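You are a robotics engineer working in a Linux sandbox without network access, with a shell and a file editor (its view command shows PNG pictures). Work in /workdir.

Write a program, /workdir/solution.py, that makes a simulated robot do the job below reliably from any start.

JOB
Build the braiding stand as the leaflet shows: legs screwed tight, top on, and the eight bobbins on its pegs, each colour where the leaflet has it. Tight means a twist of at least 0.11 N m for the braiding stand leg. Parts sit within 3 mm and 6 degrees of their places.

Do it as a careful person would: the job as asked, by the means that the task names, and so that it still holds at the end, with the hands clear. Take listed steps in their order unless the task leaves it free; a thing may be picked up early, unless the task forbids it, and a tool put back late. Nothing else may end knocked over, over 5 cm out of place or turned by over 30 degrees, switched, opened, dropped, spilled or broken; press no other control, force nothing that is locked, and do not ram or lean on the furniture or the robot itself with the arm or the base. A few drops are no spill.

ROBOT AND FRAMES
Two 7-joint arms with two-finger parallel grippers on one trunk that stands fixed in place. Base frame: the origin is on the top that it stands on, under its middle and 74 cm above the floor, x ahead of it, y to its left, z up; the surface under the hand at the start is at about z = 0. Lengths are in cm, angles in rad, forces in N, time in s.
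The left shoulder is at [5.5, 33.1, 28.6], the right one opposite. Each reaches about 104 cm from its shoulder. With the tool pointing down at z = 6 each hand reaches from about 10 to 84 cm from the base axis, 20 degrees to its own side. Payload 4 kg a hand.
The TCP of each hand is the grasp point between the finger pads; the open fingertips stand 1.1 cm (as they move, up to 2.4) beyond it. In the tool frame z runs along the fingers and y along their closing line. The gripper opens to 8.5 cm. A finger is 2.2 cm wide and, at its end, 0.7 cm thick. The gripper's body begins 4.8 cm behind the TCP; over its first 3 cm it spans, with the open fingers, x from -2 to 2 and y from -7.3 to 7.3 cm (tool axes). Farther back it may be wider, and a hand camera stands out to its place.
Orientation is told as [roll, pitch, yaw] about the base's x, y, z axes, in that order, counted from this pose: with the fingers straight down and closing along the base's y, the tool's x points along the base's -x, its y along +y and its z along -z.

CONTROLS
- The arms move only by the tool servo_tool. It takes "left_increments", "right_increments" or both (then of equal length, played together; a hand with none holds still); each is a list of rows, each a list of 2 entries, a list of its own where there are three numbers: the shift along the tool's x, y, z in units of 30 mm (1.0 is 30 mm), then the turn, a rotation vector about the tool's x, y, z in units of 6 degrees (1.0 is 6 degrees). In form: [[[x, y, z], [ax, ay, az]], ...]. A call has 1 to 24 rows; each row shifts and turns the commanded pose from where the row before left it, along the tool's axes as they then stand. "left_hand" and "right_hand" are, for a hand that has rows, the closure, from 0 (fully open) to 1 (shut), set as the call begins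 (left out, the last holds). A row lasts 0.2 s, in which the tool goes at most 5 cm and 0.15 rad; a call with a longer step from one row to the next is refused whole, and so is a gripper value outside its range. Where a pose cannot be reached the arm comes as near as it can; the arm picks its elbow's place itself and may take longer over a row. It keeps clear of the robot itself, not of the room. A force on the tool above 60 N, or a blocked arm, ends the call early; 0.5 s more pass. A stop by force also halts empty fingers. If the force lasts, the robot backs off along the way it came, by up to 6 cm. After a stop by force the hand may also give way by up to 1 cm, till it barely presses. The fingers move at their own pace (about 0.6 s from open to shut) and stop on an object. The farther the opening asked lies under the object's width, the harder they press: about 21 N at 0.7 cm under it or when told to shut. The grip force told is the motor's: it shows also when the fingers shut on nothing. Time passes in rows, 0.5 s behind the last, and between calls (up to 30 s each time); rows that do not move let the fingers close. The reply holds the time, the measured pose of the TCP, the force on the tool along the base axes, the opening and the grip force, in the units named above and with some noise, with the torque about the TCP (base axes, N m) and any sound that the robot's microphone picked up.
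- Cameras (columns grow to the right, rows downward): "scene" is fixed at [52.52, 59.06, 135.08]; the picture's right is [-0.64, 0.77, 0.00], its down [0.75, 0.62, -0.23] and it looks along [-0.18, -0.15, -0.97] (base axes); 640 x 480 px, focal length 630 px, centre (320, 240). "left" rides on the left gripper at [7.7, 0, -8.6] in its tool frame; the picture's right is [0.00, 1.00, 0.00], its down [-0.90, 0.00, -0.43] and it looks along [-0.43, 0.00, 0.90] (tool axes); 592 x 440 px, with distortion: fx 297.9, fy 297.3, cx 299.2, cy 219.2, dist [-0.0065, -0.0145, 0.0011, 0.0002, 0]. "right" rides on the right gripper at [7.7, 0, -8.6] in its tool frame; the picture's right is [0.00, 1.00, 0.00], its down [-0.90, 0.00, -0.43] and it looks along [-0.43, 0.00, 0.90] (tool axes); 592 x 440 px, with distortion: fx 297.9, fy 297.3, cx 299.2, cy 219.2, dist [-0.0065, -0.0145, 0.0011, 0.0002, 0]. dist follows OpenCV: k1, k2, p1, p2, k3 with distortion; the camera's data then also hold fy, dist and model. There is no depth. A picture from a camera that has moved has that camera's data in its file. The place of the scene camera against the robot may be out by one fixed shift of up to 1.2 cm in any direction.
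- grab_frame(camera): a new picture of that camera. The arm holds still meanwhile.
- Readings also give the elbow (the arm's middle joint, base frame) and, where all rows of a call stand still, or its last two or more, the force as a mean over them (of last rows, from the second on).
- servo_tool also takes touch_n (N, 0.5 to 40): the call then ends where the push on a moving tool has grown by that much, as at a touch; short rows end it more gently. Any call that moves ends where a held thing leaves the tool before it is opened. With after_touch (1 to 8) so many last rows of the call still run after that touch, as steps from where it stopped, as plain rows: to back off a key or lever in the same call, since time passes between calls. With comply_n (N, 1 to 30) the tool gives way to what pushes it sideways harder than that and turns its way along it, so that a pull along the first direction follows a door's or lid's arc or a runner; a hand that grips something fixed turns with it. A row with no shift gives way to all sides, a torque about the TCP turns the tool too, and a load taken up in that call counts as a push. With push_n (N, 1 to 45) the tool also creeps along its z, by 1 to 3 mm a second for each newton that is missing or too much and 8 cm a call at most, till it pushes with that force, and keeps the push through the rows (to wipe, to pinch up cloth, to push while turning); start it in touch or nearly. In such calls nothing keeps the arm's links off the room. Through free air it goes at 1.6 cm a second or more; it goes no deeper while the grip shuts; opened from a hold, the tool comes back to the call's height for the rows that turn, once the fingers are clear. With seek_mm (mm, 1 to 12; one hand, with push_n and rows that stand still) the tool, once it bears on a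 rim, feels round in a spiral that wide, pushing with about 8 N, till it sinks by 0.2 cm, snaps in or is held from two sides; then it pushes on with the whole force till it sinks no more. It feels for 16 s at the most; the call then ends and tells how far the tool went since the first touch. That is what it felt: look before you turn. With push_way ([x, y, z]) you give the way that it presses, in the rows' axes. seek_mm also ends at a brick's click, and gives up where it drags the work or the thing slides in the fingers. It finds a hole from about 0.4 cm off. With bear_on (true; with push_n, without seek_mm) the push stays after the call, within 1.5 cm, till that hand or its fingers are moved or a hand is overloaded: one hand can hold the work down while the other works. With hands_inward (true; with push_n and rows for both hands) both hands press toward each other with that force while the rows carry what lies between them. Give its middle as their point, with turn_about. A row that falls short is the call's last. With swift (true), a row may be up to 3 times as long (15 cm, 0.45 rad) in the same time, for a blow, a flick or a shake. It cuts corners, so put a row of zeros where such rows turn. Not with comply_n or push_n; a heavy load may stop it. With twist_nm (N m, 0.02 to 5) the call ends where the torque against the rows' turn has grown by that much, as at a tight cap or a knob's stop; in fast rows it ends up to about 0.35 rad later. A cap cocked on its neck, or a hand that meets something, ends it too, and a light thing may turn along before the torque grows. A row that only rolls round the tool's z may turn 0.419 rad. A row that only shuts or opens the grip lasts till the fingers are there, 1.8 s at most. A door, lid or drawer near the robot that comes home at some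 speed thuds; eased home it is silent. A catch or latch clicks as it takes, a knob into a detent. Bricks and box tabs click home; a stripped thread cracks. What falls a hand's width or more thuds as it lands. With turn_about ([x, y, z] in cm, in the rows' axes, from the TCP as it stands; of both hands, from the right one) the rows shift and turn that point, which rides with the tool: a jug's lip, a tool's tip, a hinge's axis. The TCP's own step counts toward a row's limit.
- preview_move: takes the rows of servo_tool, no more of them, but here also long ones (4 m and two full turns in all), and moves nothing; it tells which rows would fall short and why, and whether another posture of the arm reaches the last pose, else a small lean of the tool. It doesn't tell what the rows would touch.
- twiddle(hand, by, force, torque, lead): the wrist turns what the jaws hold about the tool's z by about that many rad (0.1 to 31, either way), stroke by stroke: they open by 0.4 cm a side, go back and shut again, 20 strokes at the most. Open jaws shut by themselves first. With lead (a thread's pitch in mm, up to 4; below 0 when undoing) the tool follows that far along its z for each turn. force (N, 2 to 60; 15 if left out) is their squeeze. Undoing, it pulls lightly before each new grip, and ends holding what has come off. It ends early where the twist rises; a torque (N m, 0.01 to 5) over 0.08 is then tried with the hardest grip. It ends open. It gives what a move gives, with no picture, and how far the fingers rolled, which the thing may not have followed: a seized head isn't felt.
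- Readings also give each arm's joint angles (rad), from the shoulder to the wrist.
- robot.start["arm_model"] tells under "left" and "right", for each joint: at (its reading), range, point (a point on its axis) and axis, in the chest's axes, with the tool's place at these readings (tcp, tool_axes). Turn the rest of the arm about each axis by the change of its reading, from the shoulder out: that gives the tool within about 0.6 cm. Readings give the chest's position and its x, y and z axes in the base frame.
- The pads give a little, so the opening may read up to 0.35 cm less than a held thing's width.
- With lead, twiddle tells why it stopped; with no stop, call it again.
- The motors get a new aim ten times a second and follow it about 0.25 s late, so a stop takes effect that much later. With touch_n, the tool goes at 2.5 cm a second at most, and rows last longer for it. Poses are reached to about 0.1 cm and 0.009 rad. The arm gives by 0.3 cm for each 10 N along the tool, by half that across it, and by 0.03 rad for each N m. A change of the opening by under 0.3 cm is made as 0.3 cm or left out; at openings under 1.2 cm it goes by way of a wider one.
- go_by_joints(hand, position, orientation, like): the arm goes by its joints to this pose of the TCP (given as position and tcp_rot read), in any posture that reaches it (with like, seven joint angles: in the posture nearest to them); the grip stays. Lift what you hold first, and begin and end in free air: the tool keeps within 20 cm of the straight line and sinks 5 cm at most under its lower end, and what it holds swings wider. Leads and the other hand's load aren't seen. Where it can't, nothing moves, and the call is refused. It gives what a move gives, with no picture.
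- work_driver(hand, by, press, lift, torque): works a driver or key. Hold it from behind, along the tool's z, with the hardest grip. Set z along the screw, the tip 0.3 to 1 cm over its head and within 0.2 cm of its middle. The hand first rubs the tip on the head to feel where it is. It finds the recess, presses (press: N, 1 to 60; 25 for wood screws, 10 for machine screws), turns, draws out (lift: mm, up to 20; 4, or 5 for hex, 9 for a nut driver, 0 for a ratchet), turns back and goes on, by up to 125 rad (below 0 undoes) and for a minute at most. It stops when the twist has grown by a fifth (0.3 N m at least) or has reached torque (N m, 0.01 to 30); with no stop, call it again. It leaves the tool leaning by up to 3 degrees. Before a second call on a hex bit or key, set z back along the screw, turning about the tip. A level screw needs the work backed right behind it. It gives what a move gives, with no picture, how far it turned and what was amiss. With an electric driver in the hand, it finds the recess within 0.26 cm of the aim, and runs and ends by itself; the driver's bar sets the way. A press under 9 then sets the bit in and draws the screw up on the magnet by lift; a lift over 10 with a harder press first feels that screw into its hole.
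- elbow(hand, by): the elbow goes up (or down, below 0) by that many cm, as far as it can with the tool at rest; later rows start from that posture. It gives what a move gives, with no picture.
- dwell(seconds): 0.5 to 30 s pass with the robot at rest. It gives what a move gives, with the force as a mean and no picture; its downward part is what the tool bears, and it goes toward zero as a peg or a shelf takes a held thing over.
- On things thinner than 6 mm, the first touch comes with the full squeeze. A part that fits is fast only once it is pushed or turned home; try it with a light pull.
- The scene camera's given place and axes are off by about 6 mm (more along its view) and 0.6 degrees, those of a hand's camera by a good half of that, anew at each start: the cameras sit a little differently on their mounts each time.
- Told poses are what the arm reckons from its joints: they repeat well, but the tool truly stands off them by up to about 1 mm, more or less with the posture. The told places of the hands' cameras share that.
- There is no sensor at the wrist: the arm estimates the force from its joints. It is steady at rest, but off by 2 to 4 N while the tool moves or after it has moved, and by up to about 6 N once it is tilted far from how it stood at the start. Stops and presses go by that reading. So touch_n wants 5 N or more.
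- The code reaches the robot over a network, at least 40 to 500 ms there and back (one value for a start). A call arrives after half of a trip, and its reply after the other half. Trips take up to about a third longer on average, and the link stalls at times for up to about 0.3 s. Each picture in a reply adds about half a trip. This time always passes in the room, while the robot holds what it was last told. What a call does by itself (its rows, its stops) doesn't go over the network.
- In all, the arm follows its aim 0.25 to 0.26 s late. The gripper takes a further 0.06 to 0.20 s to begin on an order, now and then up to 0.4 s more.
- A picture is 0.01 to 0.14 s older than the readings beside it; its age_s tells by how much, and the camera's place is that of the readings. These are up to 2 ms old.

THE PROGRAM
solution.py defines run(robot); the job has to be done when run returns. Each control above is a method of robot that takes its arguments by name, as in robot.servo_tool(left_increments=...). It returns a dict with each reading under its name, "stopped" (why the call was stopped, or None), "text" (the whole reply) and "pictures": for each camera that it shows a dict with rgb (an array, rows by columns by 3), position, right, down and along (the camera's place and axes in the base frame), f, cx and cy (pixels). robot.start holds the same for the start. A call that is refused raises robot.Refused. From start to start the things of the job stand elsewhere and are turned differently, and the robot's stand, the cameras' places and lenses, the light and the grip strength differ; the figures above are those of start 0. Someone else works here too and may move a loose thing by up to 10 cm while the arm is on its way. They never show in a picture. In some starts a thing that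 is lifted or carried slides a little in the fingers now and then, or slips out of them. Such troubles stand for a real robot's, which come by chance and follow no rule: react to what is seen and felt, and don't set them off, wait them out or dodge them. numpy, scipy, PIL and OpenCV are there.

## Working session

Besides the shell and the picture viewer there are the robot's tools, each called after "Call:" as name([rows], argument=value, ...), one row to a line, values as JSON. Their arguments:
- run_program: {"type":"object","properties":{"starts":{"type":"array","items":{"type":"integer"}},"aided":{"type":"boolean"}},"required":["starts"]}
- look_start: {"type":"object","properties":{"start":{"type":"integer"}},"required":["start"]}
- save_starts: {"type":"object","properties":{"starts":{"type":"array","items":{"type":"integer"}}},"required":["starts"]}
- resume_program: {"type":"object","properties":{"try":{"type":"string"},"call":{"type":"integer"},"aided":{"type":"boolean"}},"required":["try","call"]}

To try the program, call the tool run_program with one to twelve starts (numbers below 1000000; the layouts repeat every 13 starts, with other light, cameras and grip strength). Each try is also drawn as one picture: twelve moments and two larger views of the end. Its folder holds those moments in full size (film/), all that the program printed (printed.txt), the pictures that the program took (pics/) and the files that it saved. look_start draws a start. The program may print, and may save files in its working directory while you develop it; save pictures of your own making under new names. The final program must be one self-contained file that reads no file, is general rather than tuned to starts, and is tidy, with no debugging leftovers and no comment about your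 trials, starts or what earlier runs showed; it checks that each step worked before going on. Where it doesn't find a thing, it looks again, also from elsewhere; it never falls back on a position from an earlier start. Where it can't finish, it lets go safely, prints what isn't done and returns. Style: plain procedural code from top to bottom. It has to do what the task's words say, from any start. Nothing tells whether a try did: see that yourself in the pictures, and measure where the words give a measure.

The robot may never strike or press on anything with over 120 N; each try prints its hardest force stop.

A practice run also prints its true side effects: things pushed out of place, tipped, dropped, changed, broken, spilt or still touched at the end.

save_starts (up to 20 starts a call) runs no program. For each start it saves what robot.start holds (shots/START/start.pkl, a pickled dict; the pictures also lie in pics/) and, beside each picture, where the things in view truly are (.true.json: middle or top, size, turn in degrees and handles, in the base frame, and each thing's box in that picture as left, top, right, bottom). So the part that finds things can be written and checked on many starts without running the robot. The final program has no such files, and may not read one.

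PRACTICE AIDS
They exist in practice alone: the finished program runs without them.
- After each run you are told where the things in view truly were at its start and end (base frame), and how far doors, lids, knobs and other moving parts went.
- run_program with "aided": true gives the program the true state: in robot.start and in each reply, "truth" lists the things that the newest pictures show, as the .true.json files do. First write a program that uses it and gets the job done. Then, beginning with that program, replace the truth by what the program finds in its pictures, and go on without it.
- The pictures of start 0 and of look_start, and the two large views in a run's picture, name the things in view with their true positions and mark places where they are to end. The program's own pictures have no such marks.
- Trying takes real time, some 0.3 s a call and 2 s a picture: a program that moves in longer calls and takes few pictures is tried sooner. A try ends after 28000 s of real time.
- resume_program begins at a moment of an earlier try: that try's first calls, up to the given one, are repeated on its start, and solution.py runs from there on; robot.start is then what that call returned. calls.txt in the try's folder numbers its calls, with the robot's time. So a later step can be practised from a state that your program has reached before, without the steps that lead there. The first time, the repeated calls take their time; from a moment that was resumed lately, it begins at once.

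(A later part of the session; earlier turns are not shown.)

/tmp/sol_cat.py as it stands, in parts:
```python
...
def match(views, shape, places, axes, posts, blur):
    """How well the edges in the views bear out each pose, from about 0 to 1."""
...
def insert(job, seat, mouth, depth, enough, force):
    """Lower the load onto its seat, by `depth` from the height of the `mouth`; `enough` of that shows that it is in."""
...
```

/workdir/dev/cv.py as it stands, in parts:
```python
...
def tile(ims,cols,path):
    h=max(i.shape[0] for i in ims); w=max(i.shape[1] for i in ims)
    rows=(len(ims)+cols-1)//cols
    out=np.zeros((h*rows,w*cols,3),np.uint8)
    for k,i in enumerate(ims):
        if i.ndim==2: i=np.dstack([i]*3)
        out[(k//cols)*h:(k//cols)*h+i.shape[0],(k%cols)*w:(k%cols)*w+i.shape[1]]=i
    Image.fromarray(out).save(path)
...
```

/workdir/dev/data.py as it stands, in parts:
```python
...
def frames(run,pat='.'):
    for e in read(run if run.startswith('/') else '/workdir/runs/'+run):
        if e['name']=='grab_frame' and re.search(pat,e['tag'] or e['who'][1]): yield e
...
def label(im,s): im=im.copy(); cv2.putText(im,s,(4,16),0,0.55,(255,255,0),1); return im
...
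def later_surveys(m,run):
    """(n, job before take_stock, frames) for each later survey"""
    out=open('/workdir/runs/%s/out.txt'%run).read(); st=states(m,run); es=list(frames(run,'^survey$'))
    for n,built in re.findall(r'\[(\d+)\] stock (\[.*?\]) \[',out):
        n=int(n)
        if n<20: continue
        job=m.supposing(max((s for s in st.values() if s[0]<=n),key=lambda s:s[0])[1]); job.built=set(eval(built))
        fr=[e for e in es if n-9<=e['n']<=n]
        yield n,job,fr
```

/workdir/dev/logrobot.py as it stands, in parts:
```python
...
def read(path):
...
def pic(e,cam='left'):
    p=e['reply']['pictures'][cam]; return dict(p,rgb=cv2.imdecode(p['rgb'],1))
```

Call:
run_program(starts=[620,621,622,623,624,625,626,627,628,629,630,631], aided=true)

```text
start 620: the program ran to its end; ended at 1210 s after 577 calls; force stops 0; side effects: none; picture: runs/022_start620/film.png
truly, at the start (base frame, cm): braiding stand foot middle [24.5, 38.0, 2.3], turned 90.0 degrees; braiding stand top middle [33.9, 14.2, 0.8], turned 113.0 degrees; braiding bobbin middle [18.8, 63.8, 2.1], turned 85.0 degrees; braiding bobbin middle [31.4, 56.1, 2.1], turned 125.0 degrees; braiding bobbin middle [25.4, 63.2, 2.1], turned 165.0 degrees; braiding bobbin middle [11.6, 57.8, 2.1], turned -155.0 degrees; braiding bobbin middle [32.0, 62.6, 2.1], turned -115.0 degrees; braiding bobbin middle [12.2, 64.4, 2.1], turned -75.0 degrees; braiding bobbin middle [18.2, 57.2, 2.1], turned -35.0 degrees; braiding bobbin middle [24.8, 56.7, 2.1], turned 5.0 degrees; braiding stand leg middle [17.8, 11.0, 11.1], turned 82.0 degrees; braiding stand leg middle [11.5, 11.9, 11.1], turned 82.0 degrees; braiding stand leg middle [18.7, 17.4, 11.1], turned 82.0 degrees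; braiding stand leg middle [12.3, 18.2, 11.1], turned 82.0 degrees; bobbin tray middle [21.8, 60.2, 0.7], turned 85.0 degrees; stand leg rack middle [15.1, 14.6, 2.2], turned 82.0 degrees
truly, at the end (base frame, cm): braiding stand foot middle [27.4, 38.9, 2.3], turned 88.0 degrees; braiding stand top middle [33.9, 14.2, 0.8], turned 113.0 degrees; braiding bobbin middle [31.2, 47.3, 3.9], turned 32.0 degrees; braiding bobbin middle [24.2, 47.5, 3.9], turned 140.0 degrees; braiding bobbin middle [18.7, 35.7, 3.9], turned -164.0 degrees; braiding bobbin middle [19.0, 42.8, 3.9], turned 156.0 degrees; braiding bobbin middle [30.6, 30.3, 3.9], turned -151.0 degrees; braiding bobbin middle [23.5, 30.6, 3.9], turned -148.0 degrees; braiding bobbin middle [36.0, 42.1, 3.9], turned -35.0 degrees; braiding bobbin middle [35.8, 35.1, 3.9], turned -42.0 degrees; braiding stand leg middle [31.2, 42.5, 11.4], turned -160.0 degrees; braiding stand leg middle [9.2, 23.4, 1.1], turned -94.0 degrees; braiding stand leg middle [23.9, 42.8, 11.4], turned -164.0 degrees; braiding stand leg middle [23.6, 35.4, 11.4], turned -171.0 degrees; bobbin tray middle [22.5, 59.7, 0.7], turned 79.0 degrees; swift arm middle [38.5, -30.5, 1.0], turned 87.0 degrees
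!! slip of ('leg', 2) at [19.7 24.9 17.3] tilt 2.0
Trouble in mount_leg: the arm stopped on its way: the held thing left the tool (injected)
Trouble in mount_leg: the hand cannot get at a leg
Trouble in mount_leg: the hand cannot get at a leg
Trouble in mount_leg: the hand cannot get at a leg
Trouble in mount_leg: the hand cannot get at a leg
Trouble in mount_leg: the hand cannot get at a leg
Trouble in mount_leg: the hand cannot get at a leg
Trouble in mount_leg: the hand cannot get at a leg
Trouble in mount_leg: the hand cannot get at a leg
Trouble in mount_leg: the hand cannot get at a leg
!! FAILED ('leg', 3)
!! slip of ('bobbin', 2) at [17.5 46.   7.7] tilt 0.0
Trouble in mount_bobbin: the arm stopped on its way: the held thing left the tool (injected)
Trouble in mount_bobbin: the bobbin is not where it was
Trouble in mount_bobbin: the bobbin is not where it was
!! slip of ('bobbin', 5) at [29.  54.5  8. ] tilt 1.0
Trouble in mount_bobbin: the arm stopped on its way: the held thing left the tool (injected)
The braiding stand is built.

start 621: the program ran to its end; ended at 1447 s after 835 calls; force stops 0; side effects: none; picture: runs/022_start621/film.png
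truly, at the start (base frame, cm): braiding stand foot middle [24.1, 32.8, 2.3], turned 90.0 degrees; braiding stand top middle [29.5, 7.3, 0.8], turned 100.0 degrees; braiding bobbin middle [19.7, 59.5, 2.1], turned 83.0 degrees; braiding bobbin middle [32.0, 51.3, 2.1], turned 123.0 degrees; braiding bobbin middle [26.3, 58.7, 2.1], turned 163.0 degrees; braiding bobbin middle [12.4, 53.7, 2.1], turned -157.0 degrees; braiding bobbin middle [32.8, 57.9, 2.1], turned -117.0 degrees; braiding bobbin middle [13.2, 60.3, 2.1], turned -77.0 degrees; braiding bobbin middle [18.9, 52.9, 2.1], turned -37.0 degrees; braiding bobbin middle [25.5, 52.1, 2.1], turned 3.0 degrees; braiding stand leg middle [12.7, 9.7, 11.1], turned 93.0 degrees; braiding stand leg middle [6.3, 9.3, 11.1], turned 93.0 degrees; braiding stand leg middle [12.4, 16.1, 11.1], turned 93.0 degrees; braiding stand leg middle [6.0, 15.7, 11.1], turned 93.0 degrees; bobbin tray middle [22.6, 55.8, 0.7], turned 83.0 degrees; stand leg rack middle [9.3, 12.7, 2.2], turned 93.0 degrees
truly, at the end (base frame, cm): braiding stand foot middle [26.6, 31.9, 2.3], turned 88.0 degrees; braiding stand top middle [29.5, 7.3, 0.8], turned 100.0 degrees; braiding bobbin middle [23.3, 40.5, 3.9], turned 18.0 degrees; braiding bobbin middle [30.4, 40.3, 3.9], turned 123.0 degrees; braiding bobbin middle [18.2, 35.6, 3.9], turned -164.0 degrees; braiding bobbin middle [18.0, 28.6, 3.9], turned 99.0 degrees; braiding bobbin middle [32.8, 57.9, 2.1], turned -117.0 degrees; braiding bobbin middle [13.2, 60.3, 2.1], turned -77.0 degrees; braiding bobbin middle [18.9, 53.0, 2.1], turned -53.0 degrees; braiding bobbin middle [26.3, 58.9, 2.1], turned 179.0 degrees; braiding stand leg middle [29.6, 29.9, 3.3], turned 122.0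 degrees; braiding stand leg middle [1.2, 10.0, 11.7], turned 96.0 degrees; braiding stand leg middle [30.4, 35.5, 11.4], turned -162.0 degrees; braiding stand leg middle [22.8, 28.3, 11.4], turned -174.0 degrees; bobbin tray middle [22.6, 55.8, 0.7], turned 83.0 degrees; swift arm middle [38.5, -35.5, 1.0], turned 87.0 degrees
!! slip of ('leg', 1) at [19.6 24.2 17.3] tilt 0.0
Trouble in mount_leg: the arm stopped on its way: the held thing left the tool (injected)
!! scene: [('nd top', [29.5, 7.3, 0.8], 0), ('nd leg', [30.0, 29.4, 3.3], 90)]
Trouble in mount_leg: cannot find a leg
!! scene: [('nd top', [29.5, 7.3, 0.8], 0), ('nd leg', [30.0, 29.4, 3.3], 90)]
!! FAKING ('leg', 1)
Trouble in mount_leg: cannot find a leg
Trouble in mount_leg: the leg is not in the fingers as it was
Trouble in mount_leg: the leg is not in the fingers as it was
Trouble in mount_leg: the leg is not in the fingers as it was
Trouble in mount_leg: the hand cannot get at a leg
Trouble in mount_leg: the hand cannot get at a leg
Trouble in mount_leg: the hand cannot get at a leg
Trouble in mount_leg: the hand cannot get at a leg
!! scene: [('nd top', [29.5, 7.3, 0.8], 0), ('nd leg', [29.6, 30.0, 3.3], 90), ('nd leg', [1.2, 10.0, 11.7], 36)]
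Trouble in mount_leg: cannot find a leg
Trouble in mount_leg: the hand cannot get at a leg
!! FAILED ('leg', 3)
!! slip of ('bobbin', 2) at [18.1 35.4  7.9] tilt 2.0
Trouble in mount_bobbin: the bobbin does not go in
Trouble in mount_bobbin: the bobbin does not go in
Trouble in mount_bobbin: the bobbin does not go in
Trouble in mount_bobbin: the bobbin does not go in
Trouble in mount_bobbin: the bobbin does not go in
Trouble in mount_bobbin: the bobbin does not go in
Trouble in mount_bobbin: the bobbin does not go in
!! scene: [('nd top', [29.5, 7.3, 0.8], 0), ('nd leg', [29.6, 29.9, 3.3], 90), ('nd leg', [1.2, 10.0, 11.7], 36)]
Trouble in mount_bobbin: cannot find a leg
Trouble in mount_bobbin: the bobbin does not go in
Gave up, since mount_bobbin keeps failing. Not done: mount_bobbin 5, mount_bobbin 6, mount_bobbin 7, mount_bobbin 8, mount_top 0

start 622: the program ran to its end; ended at 1157 s after 549 calls; force stops 0; side effects: none; picture: runs/022_start622/film.png
truly, at the start (base frame, cm): braiding stand foot middle [27.9, 28.1, 2.3], turned 89.0 degrees; braiding stand top middle [32.0, -0.5, 0.8], turned 98.0 degrees; braiding bobbin middle [25.6, 56.7, 2.1], turned 79.0 degrees; braiding bobbin middle [37.3, 47.7, 2.1], turned 119.0 degrees; braiding bobbin middle [32.0, 55.4, 2.1], turned 159.0 degrees; braiding bobbin middle [17.8, 51.4, 2.1], turned -161.0 degrees; braiding bobbin middle [38.5, 54.2, 2.1], turned -121.0 degrees; braiding bobbin middle [19.1, 57.9, 2.1], turned -81.0 degrees; braiding bobbin middle [24.3, 50.2, 2.1], turned -41.0 degrees; braiding bobbin middle [30.8, 48.9, 2.1], turned -1.0 degrees; braiding stand leg middle [16.4, 1.7, 11.1], turned 98.0 degrees; braiding stand leg middle [10.1, 0.7, 11.1], turned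 98.0 degrees; braiding stand leg middle [15.5, 8.0, 11.1], turned 98.0 degrees; braiding stand leg middle [9.2, 7.1, 11.1], turned 98.0 degrees; stand leg rack middle [12.8, 4.4, 2.2], turned 98.0 degrees; bobbin tray middle [28.2, 52.8, 0.7], turned 79.0 degrees
truly, at the end (base frame, cm): braiding stand foot middle [30.4, 26.9, 2.3], turned 88.0 degrees; braiding stand top middle [32.0, -0.5, 0.8], turned 98.0 degrees; braiding bobbin middle [27.2, 35.5, 3.9], turned 7.0 degrees; braiding bobbin middle [34.2, 35.3, 3.9], turned 108.0 degrees; braiding bobbin middle [22.0, 30.7, 3.9], turned 98.0 degrees; braiding bobbin middle [21.8, 23.6, 3.9], turned 108.0 degrees; braiding bobbin middle [33.7, 18.3, 3.9], turned 171.0 degrees; braiding bobbin middle [26.7, 18.5, 3.9], turned -170.0 degrees; braiding bobbin middle [39.1, 30.2, 3.9], turned -104.0 degrees; braiding bobbin middle [38.8, 23.1, 3.9], turned -57.0 degrees; braiding stand leg middle [26.9, 30.7, 11.4], turned -179.0 degrees; braiding stand leg middle [26.7, 23.3, 11.4], turned 152.0 degrees; braiding stand leg middle [15.1, 26.0, 2.6], turned 101.0 degrees; braiding stand leg middle [34.2, 30.5, 11.4], turned 152.0 degrees; bobbin tray middle [28.2, 52.8, 0.7], turned 79.0 degrees; swift arm middle [38.5, -40.5, 1.0], turned 87.0 degrees
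!! slip of ('leg', 0) at [28.4 23.6 17. ] tilt 1.0
Trouble in mount_leg: the arm stopped on its way: the held thing left the tool (injected)
Trouble in mount_leg: the hand cannot get at a leg
Trouble in mount_leg: the hand cannot get at a leg
Trouble in mount_leg: the hand cannot get at a leg
Trouble in mount_leg: the hand cannot get at a leg
Trouble in mount_leg: the hand cannot get at a leg
Trouble in mount_leg: the hand cannot get at a leg
Trouble in mount_leg: the hand cannot get at a leg
Trouble in mount_leg: the hand cannot get at a leg
Trouble in mount_leg: the hand cannot get at a leg
!! FAILED ('leg', 3)
!! slip of ('bobbin', 2) at [22.1 30.7  7.9] tilt 0.0
Trouble in mount_bobbin: the arm stopped on its way: the held thing left the tool (injected)
Trouble in mount_bobbin: the bobbin did not come up with the hand
!! slip of ('bobbin', 7) at [21.6 30.9  8.2] tilt 22.0
Trouble in mount_bobbin: the bobbin did not come up with the hand
Trouble in mount_bobbin: the bobbin needs another grip
The braiding stand is built.

start 623: the program ran to its end; ended at 1063 s after 432 calls; force stops 0; side effects: none; picture: runs/022_start623/film.png
truly, at the start (base frame, cm): braiding stand foot middle [24.5, 38.0, 2.3], turned 90.0 degrees; braiding stand top middle [31.4, 12.6, 0.8], turned 108.0 degrees; braiding bobbin middle [14.6, 62.3, 2.1], turned 90.0 degrees; braiding bobbin middle [27.8, 55.7, 2.1], turned 130.0 degrees; braiding bobbin middle [21.2, 62.3, 2.1], turned 170.0 degrees; braiding bobbin middle [8.0, 55.8, 2.1], turned -150.0 degrees; braiding bobbin middle [27.8, 62.3, 2.1], turned -110.0 degrees; braiding bobbin middle [8.0, 62.4, 2.1], turned -70.0 degrees; braiding bobbin middle [14.6, 55.7, 2.1], turned -30.0 degrees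; braiding bobbin middle [21.2, 55.7, 2.1], turned 10.0 degrees; braiding stand leg middle [12.6, 10.8, 11.1], turned 74.0 degrees; braiding stand leg middle [6.4, 12.5, 11.1], turned 74.0 degrees; braiding stand leg middle [14.3, 16.9, 11.1], turned 74.0 degrees; braiding stand leg middle [8.2, 18.7, 11.1], turned 74.0 degrees; bobbin tray middle [17.9, 59.0, 0.7], turned 90.0 degrees; stand leg rack middle [10.4, 14.7, 2.2], turned 74.0 degrees
truly, at the end (base frame, cm): braiding stand foot middle [27.5, 39.1, 2.3], turned 89.0 degrees; braiding stand top middle [27.5, 39.1, 21.0], turned 179.0 degrees; braiding bobbin middle [31.1, 47.5, 3.9], turned 46.0 degrees; braiding bobbin middle [24.1, 47.7, 3.9], turned 150.0 degrees; braiding bobbin middle [18.9, 35.8, 3.9], turned -174.0 degrees; braiding bobbin middle [19.0, 42.8, 3.9], turned 176.0 degrees; braiding bobbin middle [30.8, 30.5, 3.9], turned -142.0 degrees; braiding bobbin middle [23.8, 30.7, 3.9], turned 85.0 degrees; braiding bobbin middle [36.0, 42.5, 3.9], turned -82.0 degrees; braiding bobbin middle [35.9, 35.4, 3.9], turned -18.0 degrees; braiding stand leg middle [23.9, 42.9, 11.4], turned -152.0 degrees; braiding stand leg middle [23.7, 35.5, 11.4], turned -177.0 degrees; braiding stand leg middle [31.2, 42.7, 11.4], turned -166.0 degrees; braiding stand leg middle [31.1, 35.4, 11.4], turned -169.0 degrees; bobbin tray middle [17.9, 59.2, 0.7], turned 90.0 degrees; swift arm middle [38.5, -30.5, 1.0], turned 87.0 degrees
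!! slip of ('leg', 2) at [13.3 16.6 18.3] tilt 2.0
Trouble in mount_leg: the arm stopped on its way: the held thing left the tool (injected)
!! slip of ('bobbin', 1) at [10.7 50.1 21.4] tilt 1.0
Trouble in mount_bobbin: the arm stopped on its way: the held thing left the tool (injected)
!! slip of ('bobbin', 8) at [16.7 52.1 22.3] tilt 3.0
Trouble in mount_bobbin: the arm stopped on its way: the held thing left the tool (injected)
The braiding stand is built.

start 624: the program ran to its end; ended at 1132 s after 413 calls; force stops 0; side effects: none; picture: runs/022_start624/film.png
truly, at the start (base frame, cm): braiding stand foot middle [24.5, 38.0, 2.3], turned 90.0 degrees; braiding stand top middle [30.7, 10.9, 0.8], turned 98.0 degrees; braiding bobbin middle [16.7, 64.6, 2.1], turned 102.0 degrees; braiding bobbin middle [31.0, 61.1, 2.1], turned 142.0 degrees; braiding bobbin middle [23.1, 66.1, 2.1], turned -178.0 degrees; braiding bobbin middle [11.6, 56.8, 2.1], turned -138.0 degrees; braiding bobbin middle [29.5, 67.5, 2.1], turned -98.0 degrees; braiding bobbin middle [10.2, 63.2, 2.1], turned -58.0 degrees; braiding bobbin middle [18.1, 58.2, 2.1], turned -18.0 degrees; braiding bobbin middle [24.5, 59.6, 2.1], turned 22.0 degrees; braiding stand leg middle [13.9, 15.0, 11.1], turned 111.0 degrees; braiding stand leg middle [7.9, 12.7, 11.1], turned 111.0 degrees; braiding stand leg middle [11.5, 21.0, 11.1], turned 111.0 degrees; braiding stand leg middle [5.6, 18.7, 11.1], turned 111.0 degrees; bobbin tray middle [20.6, 62.1, 0.7], turned 102.0 degrees; swift knob middle [23.0, -25.5, 1.0], turned 90.0 degrees
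truly, at the end (base frame, cm): braiding stand foot middle [27.4, 39.3, 2.3], turned 88.0 degrees; braiding stand top middle [27.4, 39.3, 21.0], turned 178.0 degrees; braiding bobbin middle [31.1, 47.7, 3.9], turned 75.0 degrees; braiding bobbin middle [24.1, 47.9, 3.9], turned 144.0 degrees; braiding bobbin middle [19.0, 43.1, 3.9], turned -134.0 degrees; braiding bobbin middle [23.7, 30.9, 3.9], turned -120.0 degrees; braiding bobbin middle [30.7, 30.7, 3.9], turned -130.0 degrees; braiding bobbin middle [36.0, 42.6, 3.9], turned -64.0 degrees; braiding bobbin middle [35.8, 35.6, 3.9], turned -22.0 degrees; braiding stand leg middle [23.8, 43.1, 11.4], turned -141.0 degrees; braiding stand leg middle [31.2, 42.9, 11.4], turned -112.0 degrees; braiding stand leg middle [23.7, 35.7, 11.4], turned -154.0 degrees; braiding stand leg middle [31.0, 35.5, 11.4], turned -119.0 degrees; bobbin tray middle [20.6, 62.1, 0.7], turned 102.0 degrees; swift arm middle [38.5, -30.5, 1.0], turned 87.0 degrees; swift knob middle [23.0, -25.5, 1.0], turned 90.0 degrees
!! slip of ('leg', 2) at [11.5 21.  17.5] tilt 0.0
Trouble in mount_leg: the leg did not come up with the hand
!! slip of ('bobbin', 3) at [24.1 48.1  7. ] tilt 0.0
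!! slip of ('bobbin', 4) at [23.3 59.3  8.6] tilt 3.0
Trouble in mount_bobbin: the arm stopped on its way: the held thing left the tool (injected)
The braiding stand is built.

start 625: the program ran to its end; ended at 1046 s after 485 calls; force stops 0; side effects: none; picture: runs/022_start625/film.png
truly, at the start (base frame, cm): braiding stand foot middle [24.5, 38.0, 2.3], turned 90.0 degrees; braiding stand top middle [32.3, 10.6, 0.8], turned 106.0 degrees; braiding bobbin middle [26.3, 64.7, 2.1], turned 83.0 degrees; braiding bobbin middle [38.6, 56.7, 2.1], turned 123.0 degrees; braiding bobbin middle [32.8, 64.0, 2.1], turned 163.0 degrees; braiding bobbin middle [18.9, 59.0, 2.1], turned -157.0 degrees; braiding bobbin middle [39.4, 63.2, 2.1], turned -117.0 degrees; braiding bobbin middle [19.7, 65.5, 2.1], turned -77.0 degrees; braiding bobbin middle [25.5, 58.2, 2.1], turned -37.0 degrees; braiding bobbin middle [32.0, 57.4, 2.1], turned 3.0 degrees; braiding stand leg middle [15.7, 12.0, 11.1], turned 102.0 degrees; braiding stand leg middle [9.4, 10.7, 11.1], turned 102.0 degrees; braiding stand leg middle [14.3, 18.3, 11.1], turned 102.0 degrees; braiding stand leg middle [8.1, 16.9, 11.1], turned 102.0 degrees; bobbin tray middle [29.2, 61.1, 0.7], turned 83.0 degrees; stand leg rack middle [11.9, 14.5, 2.2], turned 102.0 degrees
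truly, at the end (base frame, cm): braiding stand foot middle [27.6, 39.3, 2.3], turned 87.0 degrees; braiding stand top middle [32.3, 10.6, 0.8], turned 106.0 degrees; braiding bobbin middle [24.5, 48.0, 3.9], turned 91.0 degrees; braiding bobbin middle [31.5, 47.6, 3.9], turned 76.0 degrees; braiding bobbin middle [19.3, 43.3, 3.9], turned -69.0 degrees; braiding bobbin middle [18.9, 36.2, 3.9], turned -145.0 degrees; braiding bobbin middle [23.7, 31.0, 3.9], turned -125.0 degrees; braiding bobbin middle [30.7, 30.6, 3.9], turned -125.0 degrees; braiding bobbin middle [35.9, 35.4, 3.9], turned -85.0 degrees; braiding bobbin middle [36.2, 42.4, 3.9], turned -15.0 degrees; braiding stand leg middle [14.7, 22.4, 1.1], turned 102.0 degrees; braiding stand leg middle [24.1, 43.2, 11.4], turned -116.0 degrees; braiding stand leg middle [31.4, 42.8, 11.4], turned -146.0 degrees; braiding stand leg middle [23.7, 35.8, 11.4], turned -129.0 degrees; bobbin tray middle [29.1, 61.1, 0.7], turned 83.0 degrees; swift arm middle [38.5, -30.5, 1.0], turned 87.0 degrees
!! slip of ('leg', 1) at [21.8 30.3 17.2] tilt 2.0
Trouble in mount_leg: the arm stopped on its way: the held thing left the tool (injected)
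Trouble in mount_leg: the hand cannot get at a leg
Trouble in mount_leg: the hand cannot get at a leg
Trouble in mount_leg: the hand cannot get at a leg
Trouble in mount_leg: the hand cannot get at a leg
Trouble in mount_leg: the hand cannot get at a leg
Trouble in mount_leg: the hand cannot get at a leg
Trouble in mount_leg: the hand cannot get at a leg
Trouble in mount_leg: the hand cannot get at a leg
Trouble in mount_leg: the hand cannot get at a leg
!! FAILED ('leg', 3)
!! slip of ('bobbin', 1) at [30.2 60.4  7.5] tilt 1.0
Trouble in mount_bobbin: the arm stopped on its way: the held thing left the tool (injected)
Trouble in mount_bobbin: the bobbin needs another grip
!! slip of ('bobbin', 4) at [31.5 47.8  7. ] tilt 0.0
The braiding stand is built.

start 626: the program ran to its end; ended at 1083 s after 490 calls; force stops 0; side effects: none; picture: runs/022_start626/film.png
truly, at the start (base frame, cm): braiding stand foot middle [28.1, 34.4, 2.3], turned 91.0 degrees; braiding stand top middle [32.5, 9.5, 0.8], turned 116.0 degrees; braiding bobbin middle [21.1, 59.6, 2.1], turned 89.0 degrees; braiding bobbin middle [34.2, 52.8, 2.1], turned 129.0 degrees; braiding bobbin middle [27.7, 59.5, 2.1], turned 169.0 degrees; braiding bobbin middle [14.4, 53.0, 2.1], turned -151.0 degrees; braiding bobbin middle [34.3, 59.4, 2.1], turned -111.0 degrees; braiding bobbin middle [14.5, 59.6, 2.1], turned -71.0 degrees; braiding bobbin middle [21.0, 53.0, 2.1], turned -31.0 degrees; braiding bobbin middle [27.6, 52.9, 2.1], turned 9.0 degrees; braiding stand leg middle [8.0, 13.7, 11.1], turned 104.0 degrees; bobbin tray middle [24.3, 56.2, 0.7], turned 89.0 degrees; stand leg rack middle [11.9, 11.4, 2.2], turned 104.0 degrees
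truly, at the end (base frame, cm): braiding stand foot middle [29.7, 34.9, 2.3], turned 88.0 degrees; braiding stand top middle [29.8, 34.9, 21.0], turned 178.0 degrees; braiding bobbin middle [33.5, 43.3, 3.9], turned 42.0 degrees; braiding bobbin middle [26.5, 43.5, 3.9], turned 133.0 degrees; braiding bobbin middle [21.3, 38.6, 3.9], turned -171.0 degrees; braiding bobbin middle [21.2, 31.6, 3.9], turned 132.0 degrees; braiding bobbin middle [33.0, 26.3, 3.9], turned -155.0 degrees; braiding bobbin middle [26.0, 26.5, 3.9], turned 107.0 degrees; braiding bobbin middle [38.2, 31.1, 3.9], turned -71.0 degrees; braiding bobbin middle [38.3, 38.2, 3.9], turned -23.0 degrees; braiding stand leg middle [26.2, 38.6, 11.4], turned -159.0 degrees; braiding stand leg middle [33.3, 31.1, 11.4], turned -39.0 degrees; braiding stand leg middle [33.5, 38.4, 11.4], turned -160.0 degrees; braiding stand leg middle [26.0, 31.3, 11.4], turned -148.0 degrees; bobbin tray middle [24.2, 56.7, 0.7], turned 88.0 degrees; swift arm middle [38.5, -35.5, 1.0], turned 87.0 degrees
!! slip of ('leg', 3) at [27.7 25.9 17. ] tilt 0.0
Trouble in mount_leg: the arm stopped on its way: the held thing left the tool (injected)
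!! slip of ('bobbin', 1) at [16.2 47.3 19.8] tilt 2.0
Trouble in mount_bobbin: the arm stopped on its way: the held thing left the tool (injected)
!! slip of ('bobbin', 8) at [14.9 50.1 20.6] tilt 1.0
Trouble in mount_bobbin: the arm stopped on its way: the held thing left the tool (injected)
Trouble in mount_bobbin: the bobbin does not go in
The braiding stand is built.

start 627: the program ran to its end; ended at 1145 s after 475 calls; force stops 0; side effects: none; picture: runs/022_start627/film.png
truly, at the start (base frame, cm): braiding stand foot middle [26.5, 38.5, 2.3], turned 91.0 degrees; braiding stand top middle [30.4, 9.3, 0.8], turned 128.0 degrees; braiding bobbin middle [23.3, 64.4, 2.1], turned 92.0 degrees; braiding bobbin middle [36.7, 58.3, 2.1], turned 132.0 degrees; braiding bobbin middle [29.8, 64.7, 2.1], turned 172.0 degrees; braiding bobbin middle [16.9, 57.6, 2.1], turned -148.0 degrees; braiding bobbin middle [36.4, 64.9, 2.1], turned -108.0 degrees; braiding bobbin middle [16.7, 64.2, 2.1], turned -68.0 degrees; braiding bobbin middle [23.5, 57.8, 2.1], turned -28.0 degrees; braiding bobbin middle [30.1, 58.1, 2.1], turned 12.0 degrees; braiding stand leg middle [11.4, 14.1, 11.1], turned 95.0 degrees; braiding stand leg middle [5.0, 13.6, 11.1], turned 95.0 degrees; braiding stand leg middle [10.9, 20.5, 11.1], turned 95.0 degrees; braiding stand leg middle [4.5, 20.0, 11.1], turned 95.0 degrees; bobbin tray middle [26.7, 61.3, 0.7], turned 92.0 degrees; swift knob middle [23.0, -25.5, 1.0], turned 90.0 degrees
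truly, at the end (base frame, cm): braiding stand foot middle [27.6, 39.0, 2.3], turned 89.0 degrees; braiding stand top middle [27.6, 39.0, 21.0], turned 179.0 degrees; braiding bobbin middle [24.2, 47.6, 3.9], turned 40.0 degrees; braiding bobbin middle [31.3, 47.5, 3.9], turned 136.0 degrees; braiding bobbin middle [19.0, 35.7, 3.9], turned -168.0 degrees; braiding bobbin middle [19.2, 42.7, 3.9], turned -132.0 degrees; braiding bobbin middle [23.9, 30.6, 3.9], turned -89.0 degrees; braiding bobbin middle [31.0, 30.5, 3.9], turned -132.0 degrees; braiding bobbin middle [36.2, 42.4, 3.9], turned -72.0 degrees; braiding bobbin middle [36.0, 35.4, 3.9], turned -17.0 degrees; braiding stand leg middle [24.0, 42.8, 11.4], turned -142.0 degrees; braiding stand leg middle [31.4, 42.6, 11.4], turned -135.0 degrees; braiding stand leg middle [23.9, 35.4, 11.4], turned -159.0 degrees; braiding stand leg middle [31.2, 35.3, 11.4], turned -155.0 degrees; bobbin tray middle [26.7, 61.3, 0.7], turned 92.0 degrees; swift arm middle [38.5, -30.5, 1.0], turned 87.0 degrees
!! slip of ('leg', 0) at [ 6.8 13.9 18.8] tilt 0.0
Trouble in mount_leg: the arm stopped on its way: the held thing left the tool (injected)
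!! slip of ('bobbin', 3) at [23.1 64.4  7.2] tilt 0.0
Trouble in mount_bobbin: the arm stopped on its way: the held thing left the tool (injected)
Trouble in mount_bobbin: the bobbin did not come up with the hand
!! slip of ('bobbin', 8) at [41.  48.  10.4] tilt 1.0
Trouble in mount_bobbin: the arm stopped on its way: the held thing left the tool (injected)
Trouble in mount_top: the top did not come up with the hand
The braiding stand is built.

start 628: the program ran to its end; ended at 985 s after 472 calls; force stops 0; side effects: none; picture: runs/022_start628/film.png
truly, at the start (base frame, cm): braiding stand foot middle [24.6, 39.4, 2.3], turned 90.0 degrees; braiding stand top middle [30.8, 10.3, 0.8], turned 111.0 degrees; braiding bobbin middle [20.2, 65.5, 2.1], turned 93.0 degrees; braiding bobbin middle [33.7, 59.6, 2.1], turned 133.0 degrees; braiding bobbin middle [26.8, 65.9, 2.1], turned 173.0 degrees; braiding bobbin middle [13.9, 58.6, 2.1], turned -147.0 degrees; braiding bobbin middle [33.4, 66.2, 2.1], turned -107.0 degrees; braiding bobbin middle [13.6, 65.2, 2.1], turned -67.0 degrees; braiding bobbin middle [20.5, 59.0, 2.1], turned -27.0 degrees; braiding bobbin middle [27.1, 59.3, 2.1], turned 13.0 degrees; braiding stand leg middle [16.2, 10.9, 11.1], turned 92.0 degrees; braiding stand leg middle [9.8, 10.7, 11.1], turned 92.0 degrees; braiding stand leg middle [16.0, 17.3, 11.1], turned 92.0 degrees; braiding stand leg middle [9.6, 17.1, 11.1], turned 92.0 degrees; bobbin tray middle [23.7, 62.4, 0.7], turned 93.0 degrees; stand leg rack middle [12.9, 14.0, 2.2], turned 92.0 degrees
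truly, at the end (base frame, cm): braiding stand foot middle [25.6, 40.1, 2.3], turned 90.0 degrees; braiding stand top middle [30.8, 10.3, 0.8], turned 111.0 degrees; braiding bobbin middle [22.0, 48.5, 3.9], turned 17.0 degrees; braiding bobbin middle [29.1, 48.6, 3.9], turned 137.0 degrees; braiding bobbin middle [17.1, 36.5, 3.9], turned -171.0 degrees; braiding bobbin middle [17.1, 43.6, 3.9], turned 166.0 degrees; braiding bobbin middle [22.1, 31.6, 3.9], turned -115.0 degrees; braiding bobbin middle [29.1, 31.5, 3.9], turned -124.0 degrees; braiding bobbin middle [34.1, 36.6, 3.9], turned -80.0 degrees; braiding bobbin middle [34.1, 43.6, 3.9], turned -7.0 degrees; braiding stand leg middle [21.9, 43.7, 11.4], turned -136.0 degrees; braiding stand leg middle [21.9, 36.4, 11.4], turned -145.0 degrees; braiding stand leg middle [29.3, 43.7, 11.4], turned -156.0 degrees; braiding stand leg middle [9.2, 23.3, 1.1], turned 108.0 degrees; bobbin tray middle [23.7, 62.4, 0.7], turned 93.0 degrees; swift arm middle [38.5, -30.5, 1.0], turned 87.0 degrees
!! slip of ('leg', 3) at [20.  27.  17.7] tilt 0.0
Trouble in mount_leg: the arm stopped on its way: the held thing left the tool (injected)
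Trouble in mount_leg: the hand cannot get at a leg
Trouble in mount_leg: the hand cannot get at a leg
Trouble in mount_leg: the hand cannot get at a leg
Trouble in mount_leg: the hand cannot get at a leg
Trouble in mount_leg: the hand cannot get at a leg
Trouble in mount_leg: the hand cannot get at a leg
Trouble in mount_leg: the hand cannot get at a leg
Trouble in mount_leg: the hand cannot get at a leg
!! FAILED ('leg', 3)
!! slip of ('bobbin', 2) at [13.8 58.7  7.2] tilt 0.0
Trouble in mount_bobbin: the arm stopped on its way: the held thing left the tool (injected)
!! slip of ('bobbin', 3) at [21.  60.6  8. ] tilt 3.0
Trouble in mount_bobbin: the arm stopped on its way: the held thing left the tool (injected)
The braiding stand is built.

start 629: the program ran to its end; ended at 1203 s after 466 calls; force stops 0; side effects: none; picture: runs/022_start629/film.png
truly, at the start (base frame, cm): braiding stand foot middle [24.1, 33.2, 2.3], turned 89.0 degrees; braiding stand top middle [34.4, 7.4, 0.8], turned 109.0 degrees; braiding bobbin middle [13.8, 60.6, 2.1], turned 81.0 degrees; braiding bobbin middle [25.7, 51.9, 2.1], turned 121.0 degrees; braiding bobbin middle [20.3, 59.5, 2.1], turned 161.0 degrees; braiding bobbin middle [6.2, 55.1, 2.1], turned -159.0 degrees; braiding bobbin middle [26.8, 58.5, 2.1], turned -119.0 degrees; braiding bobbin middle [7.3, 61.7, 2.1], turned -79.0 degrees; braiding bobbin middle [12.7, 54.1, 2.1], turned -39.0 degrees; braiding bobbin middle [19.2, 53.0, 2.1], turned 1.0 degrees; braiding stand leg middle [16.2, 7.7, 11.1], turned 84.0 degrees; braiding stand leg middle [9.9, 8.4, 11.1], turned 84.0 degrees; braiding stand leg middle [16.9, 14.1, 11.1], turned 84.0 degrees; braiding stand leg middle [10.5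, 14.7, 11.1], turned 84.0 degrees; stand leg rack middle [13.4, 11.2, 2.2], turned 84.0 degrees; bobbin tray middle [16.5, 56.8, 0.7], turned 81.0 degrees
truly, at the end (base frame, cm): braiding stand foot middle [27.0, 31.9, 2.3], turned 88.0 degrees; braiding stand top middle [34.4, 7.4, 0.8], turned 109.0 degrees; braiding bobbin middle [30.9, 40.3, 3.9], turned 25.0 degrees; braiding bobbin middle [23.8, 40.5, 3.9], turned 113.0 degrees; braiding bobbin middle [18.7, 35.7, 3.9], turned -171.0 degrees; braiding bobbin middle [18.4, 28.7, 3.9], turned 93.0 degrees; braiding bobbin middle [30.2, 23.3, 3.9], turned 161.0 degrees; braiding bobbin middle [23.2, 23.5, 3.9], turned -171.0 degrees; braiding bobbin middle [35.4, 28.1, 3.9], turned -123.0 degrees; braiding bobbin middle [35.7, 35.1, 3.9], turned -47.0 degrees; braiding stand leg middle [19.0, 21.3, 1.1], turned 38.0 degrees; braiding stand leg middle [30.9, 35.4, 11.4], turned -159.0 degrees; braiding stand leg middle [23.5, 35.7, 11.4], turned -173.0 degrees; braiding stand leg middle [23.2, 28.3, 11.4], turned 179.0 degrees; bobbin tray middle [16.2, 56.6, 0.7], turned 81.0 degrees; swift arm middle [38.5, -35.5, 1.0], turned 87.0 degrees
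!! slip of ('leg', 0) at [17.9 11.  18.4] tilt 1.0
Trouble in mount_leg: the arm stopped on its way: the held thing left the tool (injected)
Trouble in mount_leg: the hand cannot get at a leg
Trouble in mount_leg: the hand cannot get at a leg
Trouble in mount_leg: the hand cannot get at a leg
Trouble in mount_leg: the hand cannot get at a leg
Trouble in mount_leg: the hand cannot get at a leg
Trouble in mount_leg: the hand cannot get at a leg
Trouble in mount_leg: the hand cannot get at a leg
Trouble in mount_leg: the hand cannot get at a leg
Trouble in mount_leg: the hand cannot get at a leg
!! FAILED ('leg', 3)
!! slip of ('bobbin', 2) at [18.7 35.9  7. ] tilt 1.0
!! slip of ('bobbin', 7) at [27.9 52.4  7.6] tilt 4.0
Trouble in mount_bobbin: the arm stopped on its way: the held thing left the tool (injected)
The braiding stand is built.

start 630: the program ran to its end; ended at 622 s after 245 calls; force stops 0; side effects: none; picture: runs/022_start630/film.png
truly, at the start (base frame, cm): braiding stand foot middle [27.2, 38.4, 2.3], turned 93.0 degrees; braiding stand top middle [31.8, 13.6, 0.8], turned 109.0 degrees; braiding bobbin middle [16.6, 64.7, 2.1], turned 96.0 degrees; braiding bobbin middle [30.4, 59.4, 2.1], turned 136.0 degrees; braiding bobbin middle [23.2, 65.3, 2.1], turned 176.0 degrees; braiding bobbin middle [10.7, 57.5, 2.1], turned -144.0 degrees; braiding bobbin middle [29.8, 66.0, 2.1], turned -104.0 degrees; braiding bobbin middle [10.1, 64.0, 2.1], turned -64.0 degrees; braiding bobbin middle [17.3, 58.1, 2.1], turned -24.0 degrees; braiding bobbin middle [23.9, 58.8, 2.1], turned 16.0 degrees; braiding stand leg middle [14.4, 12.0, 11.1], turned 75.0 degrees; braiding stand leg middle [8.2, 13.6, 11.1], turned 75.0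 degrees; braiding stand leg middle [16.0, 18.1, 11.1], turned 75.0 degrees; braiding stand leg middle [9.9, 19.8, 11.1], turned 75.0 degrees; bobbin tray middle [20.2, 61.7, 0.7], turned 96.0 degrees
truly, at the end (base frame, cm): braiding stand foot middle [29.9, 37.2, 2.3], turned 90.0 degrees; braiding stand top middle [31.8, 13.6, 0.8], turned 109.0 degrees; braiding bobbin middle [16.6, 64.7, 2.1], turned 96.0 degrees; braiding bobbin middle [30.4, 59.4, 2.1], turned 136.0 degrees; braiding bobbin middle [23.2, 65.3, 2.1], turned 176.0 degrees; braiding bobbin middle [10.7, 57.5, 2.1], turned -144.0 degrees; braiding bobbin middle [29.8, 66.0, 2.1], turned -104.0 degrees; braiding bobbin middle [10.1, 64.0, 2.1], turned -64.0 degrees; braiding bobbin middle [17.3, 58.1, 2.1], turned -24.0 degrees; braiding bobbin middle [23.9, 58.8, 2.1], turned 16.0 degrees; braiding stand leg middle [26.2, 40.8, 11.4], turned -166.0 degrees; braiding stand leg middle [32.0, 24.1, 3.2], turned -158.0 degrees; braiding stand leg middle [9.9, 19.8, 11.1], turned 75.0 degrees; bobbin tray middle [20.2, 61.7, 0.7], turned 96.0 degrees; swift arm middle [38.5, -30.5, 1.0], turned 87.0 degrees; swift knob middle [23.0, -25.5, 1.0], turned 90.0 degrees
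!! slip of ('leg', 0) at [29.4 35.2 16.9] tilt 0.0
Trouble in mount_leg: the arm stopped on its way: the held thing left the tool (injected)
Trouble in mount_leg: the leg did not come up with the hand
Trouble in mount_leg: there is no clear way for the hand
Trouble in mount_leg: there is no clear way for the hand
Trouble in mount_leg: there is no clear way for the hand
Trouble in mount_leg: there is no clear way for the hand
Trouble in mount_leg: there is no clear way for the hand
Trouble in mount_leg: there is no clear way for the hand
Trouble in mount_leg: there is no clear way for the hand
Gave up, since mount_leg keeps failing. Not done: mount_leg 0, mount_leg 2, mount_leg 3, mount_bobbin 1, mount_bobbin 2, mount_bobbin 3, mount_bobbin 4, mount_bobbin 5, mount_bobbin 6, mount_bobbin 7, mount_bobbin 8, mount_top 0

start 631: the program ran to its end; ended at 1008 s after 444 calls; force stops 0; side effects: none; picture: runs/022_start631/film.png
truly, at the start (base frame, cm): braiding stand foot middle [24.5, 38.0, 2.3], turned 90.0 degrees; braiding stand top middle [31.1, 10.7, 0.8], turned 112.0 degrees; braiding bobbin middle [19.2, 64.9, 2.1], turned 103.0 degrees; braiding bobbin middle [33.5, 61.3, 2.1], turned 143.0 degrees; braiding bobbin middle [25.7, 66.3, 2.1], turned -177.0 degrees; braiding bobbin middle [14.2, 57.0, 2.1], turned -137.0 degrees; braiding bobbin middle [32.1, 67.7, 2.1], turned -97.0 degrees; braiding bobbin middle [12.8, 63.4, 2.1], turned -57.0 degrees; braiding bobbin middle [20.7, 58.4, 2.1], turned -17.0 degrees; braiding bobbin middle [27.1, 59.9, 2.1], turned 23.0 degrees; braiding stand leg middle [15.1, 11.9, 11.1], turned 108.0 degrees; braiding stand leg middle [9.0, 9.9, 11.1], turned 108.0 degrees; braiding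 stand leg middle [13.1, 18.0, 11.1], turned 108.0 degrees; braiding stand leg middle [7.0, 16.0, 11.1], turned 108.0 degrees; bobbin tray middle [23.2, 62.4, 0.7], turned 103.0 degrees; stand leg rack middle [11.0, 14.0, 2.2], turned 108.0 degrees
truly, at the end (base frame, cm): braiding stand foot middle [27.3, 38.6, 2.3], turned 85.0 degrees; braiding stand top middle [27.3, 38.6, 21.0], turned 175.0 degrees; braiding bobbin middle [24.5, 47.4, 3.9], turned 38.0 degrees; braiding bobbin middle [31.5, 46.7, 3.9], turned 130.0 degrees; braiding bobbin middle [18.5, 35.9, 3.9], turned -158.0 degrees; braiding bobbin middle [19.2, 42.9, 3.9], turned -133.0 degrees; braiding bobbin middle [30.0, 29.8, 3.9], turned -133.0 degrees; braiding bobbin middle [23.0, 30.4, 3.9], turned -144.0 degrees; braiding bobbin middle [36.1, 41.3, 3.9], turned -69.0 degrees; braiding bobbin middle [35.4, 34.3, 3.9], turned -13.0 degrees; braiding stand leg middle [23.9, 42.6, 11.4], turned -149.0 degrees; braiding stand leg middle [31.3, 41.9, 11.4], turned -115.0 degrees; braiding stand leg middle [23.3, 35.3, 11.4], turned -159.0 degrees; braiding stand leg middle [30.6, 34.6, 11.4], turned -130.0 degrees; bobbin tray middle [23.2, 62.4, 0.7], turned 103.0 degrees; swift arm middle [38.5, -30.5, 1.0], turned 87.0 degrees
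!! slip of ('leg', 0) at [ 8.9  9.9 17.3] tilt 0.0
Trouble in mount_leg: the leg did not come up with the hand
Trouble in mount_leg: the leg did not come up with the hand
!! slip of ('bobbin', 1) at [18.9 39.9  8.1] tilt 1.0
Trouble in mount_bobbin: the arm stopped on its way: the held thing left the tool (injected)
!! slip of ('bobbin', 7) at [33.  54.5  7.4] tilt 7.0
Trouble in mount_bobbin: the arm stopped on its way: the held thing left the tool (injected)
The braiding stand is built.
```

```bash
cd /workdir; export OMP_NUM_THREADS=1; python - <<'E'
import sys; sys.path.insert(0,'dev')
from data import *
ims=[]
for s in (620,621,622,625,626,628,629,630):
    run='022_start%d'%s; out=open('runs/%s/out.txt'%run).read(); n=int(re.search(r"\[(\d+)\] !! slip of \('leg",out).group(1))
    fr=[e for e in frames(run,'^survey$') if e['n']>n][:2]
    for e in fr[1:]: ims.append(label(pic(e)['rgb'],'%d %d'%(s,e['n'])))
    l=[x for x in out.split('\n') if ' stock ' in x and int(x[1:x.index(']')])>n]
    print(s,n,[x for x in out.split('\n') if re.match(r'\[\d+\] leg wood',x) and n<int(x[1:x.index(']')])<n+16][-1:],{(tuple(t['centre']),t['tilt'],t['yaw']) for e in fr for t in e['reply']['truth'] if t['name'].endswith('stand leg') and t['tilt']>3})
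tile(ims,3,'v/a.png')
E
```

```text
620 109 ['[124] leg wood [0.78, 0.43, 0.45] tint 0.97 160 [ 9.47 23.37  1.16] [-1.    0.07 -0.  ]'] {((9.2, 23.4, 1.1), 90, -94.0)}
621 42 ['[57] leg wood [0.3, 0.36, 0.26] tint 0.87 159 [12.01 14.52 12.4 ] [0.03 0.09 1.  ]'] {((30.0, 29.4, 3.3), 90, 120.0)}
622 76 ['[91] leg wood [0.89, 0.89, 0.89] tint 0.97 239 [15.26 25.57  2.62] [-0.91 -0.37 -0.18]'] {((15.3, 25.6, 2.6), 100, 109.0)}
625 40 ['[55] leg wood [0.88, 0.88, 0.88] tint 0.96 160 [14.82 22.39  1.07] [-0.98 -0.21  0.  ]'] {((14.7, 22.4, 1.1), 90, 102.0)}
626 139 ['[154] leg wood [0.81, 0.74, 0.73] tint 0.97 275 [39.68 17.5   1.21] [ 0.99 -0.13  0.01]'] {((39.7, 17.5, 1.1), 90, -98.0)}
628 139 ['[154] leg wood [0.87, 0.87, 0.44] tint 0.97 254 [ 9.19 23.33  1.16] [-0.95 -0.32  0.01]'] {((9.2, 23.3, 1.1), 90, 108.0)}
629 76 ['[91] leg wood [0.84, 0.84, 0.38] tint 0.97 257 [18.99 21.26  1.1 ] [-0.62  0.79 -0.  ]'] {((19.0, 21.3, 1.1), 90, 38.0)}
630 77 ['[91] leg wood [0.79, 0.78, 0.59] tint 0.98 339 [32.67 25.29  3.36] [ 0.21 -0.98 -0.07]'] {((32.6, 25.3, 3.3), 94, 4.0)}
```

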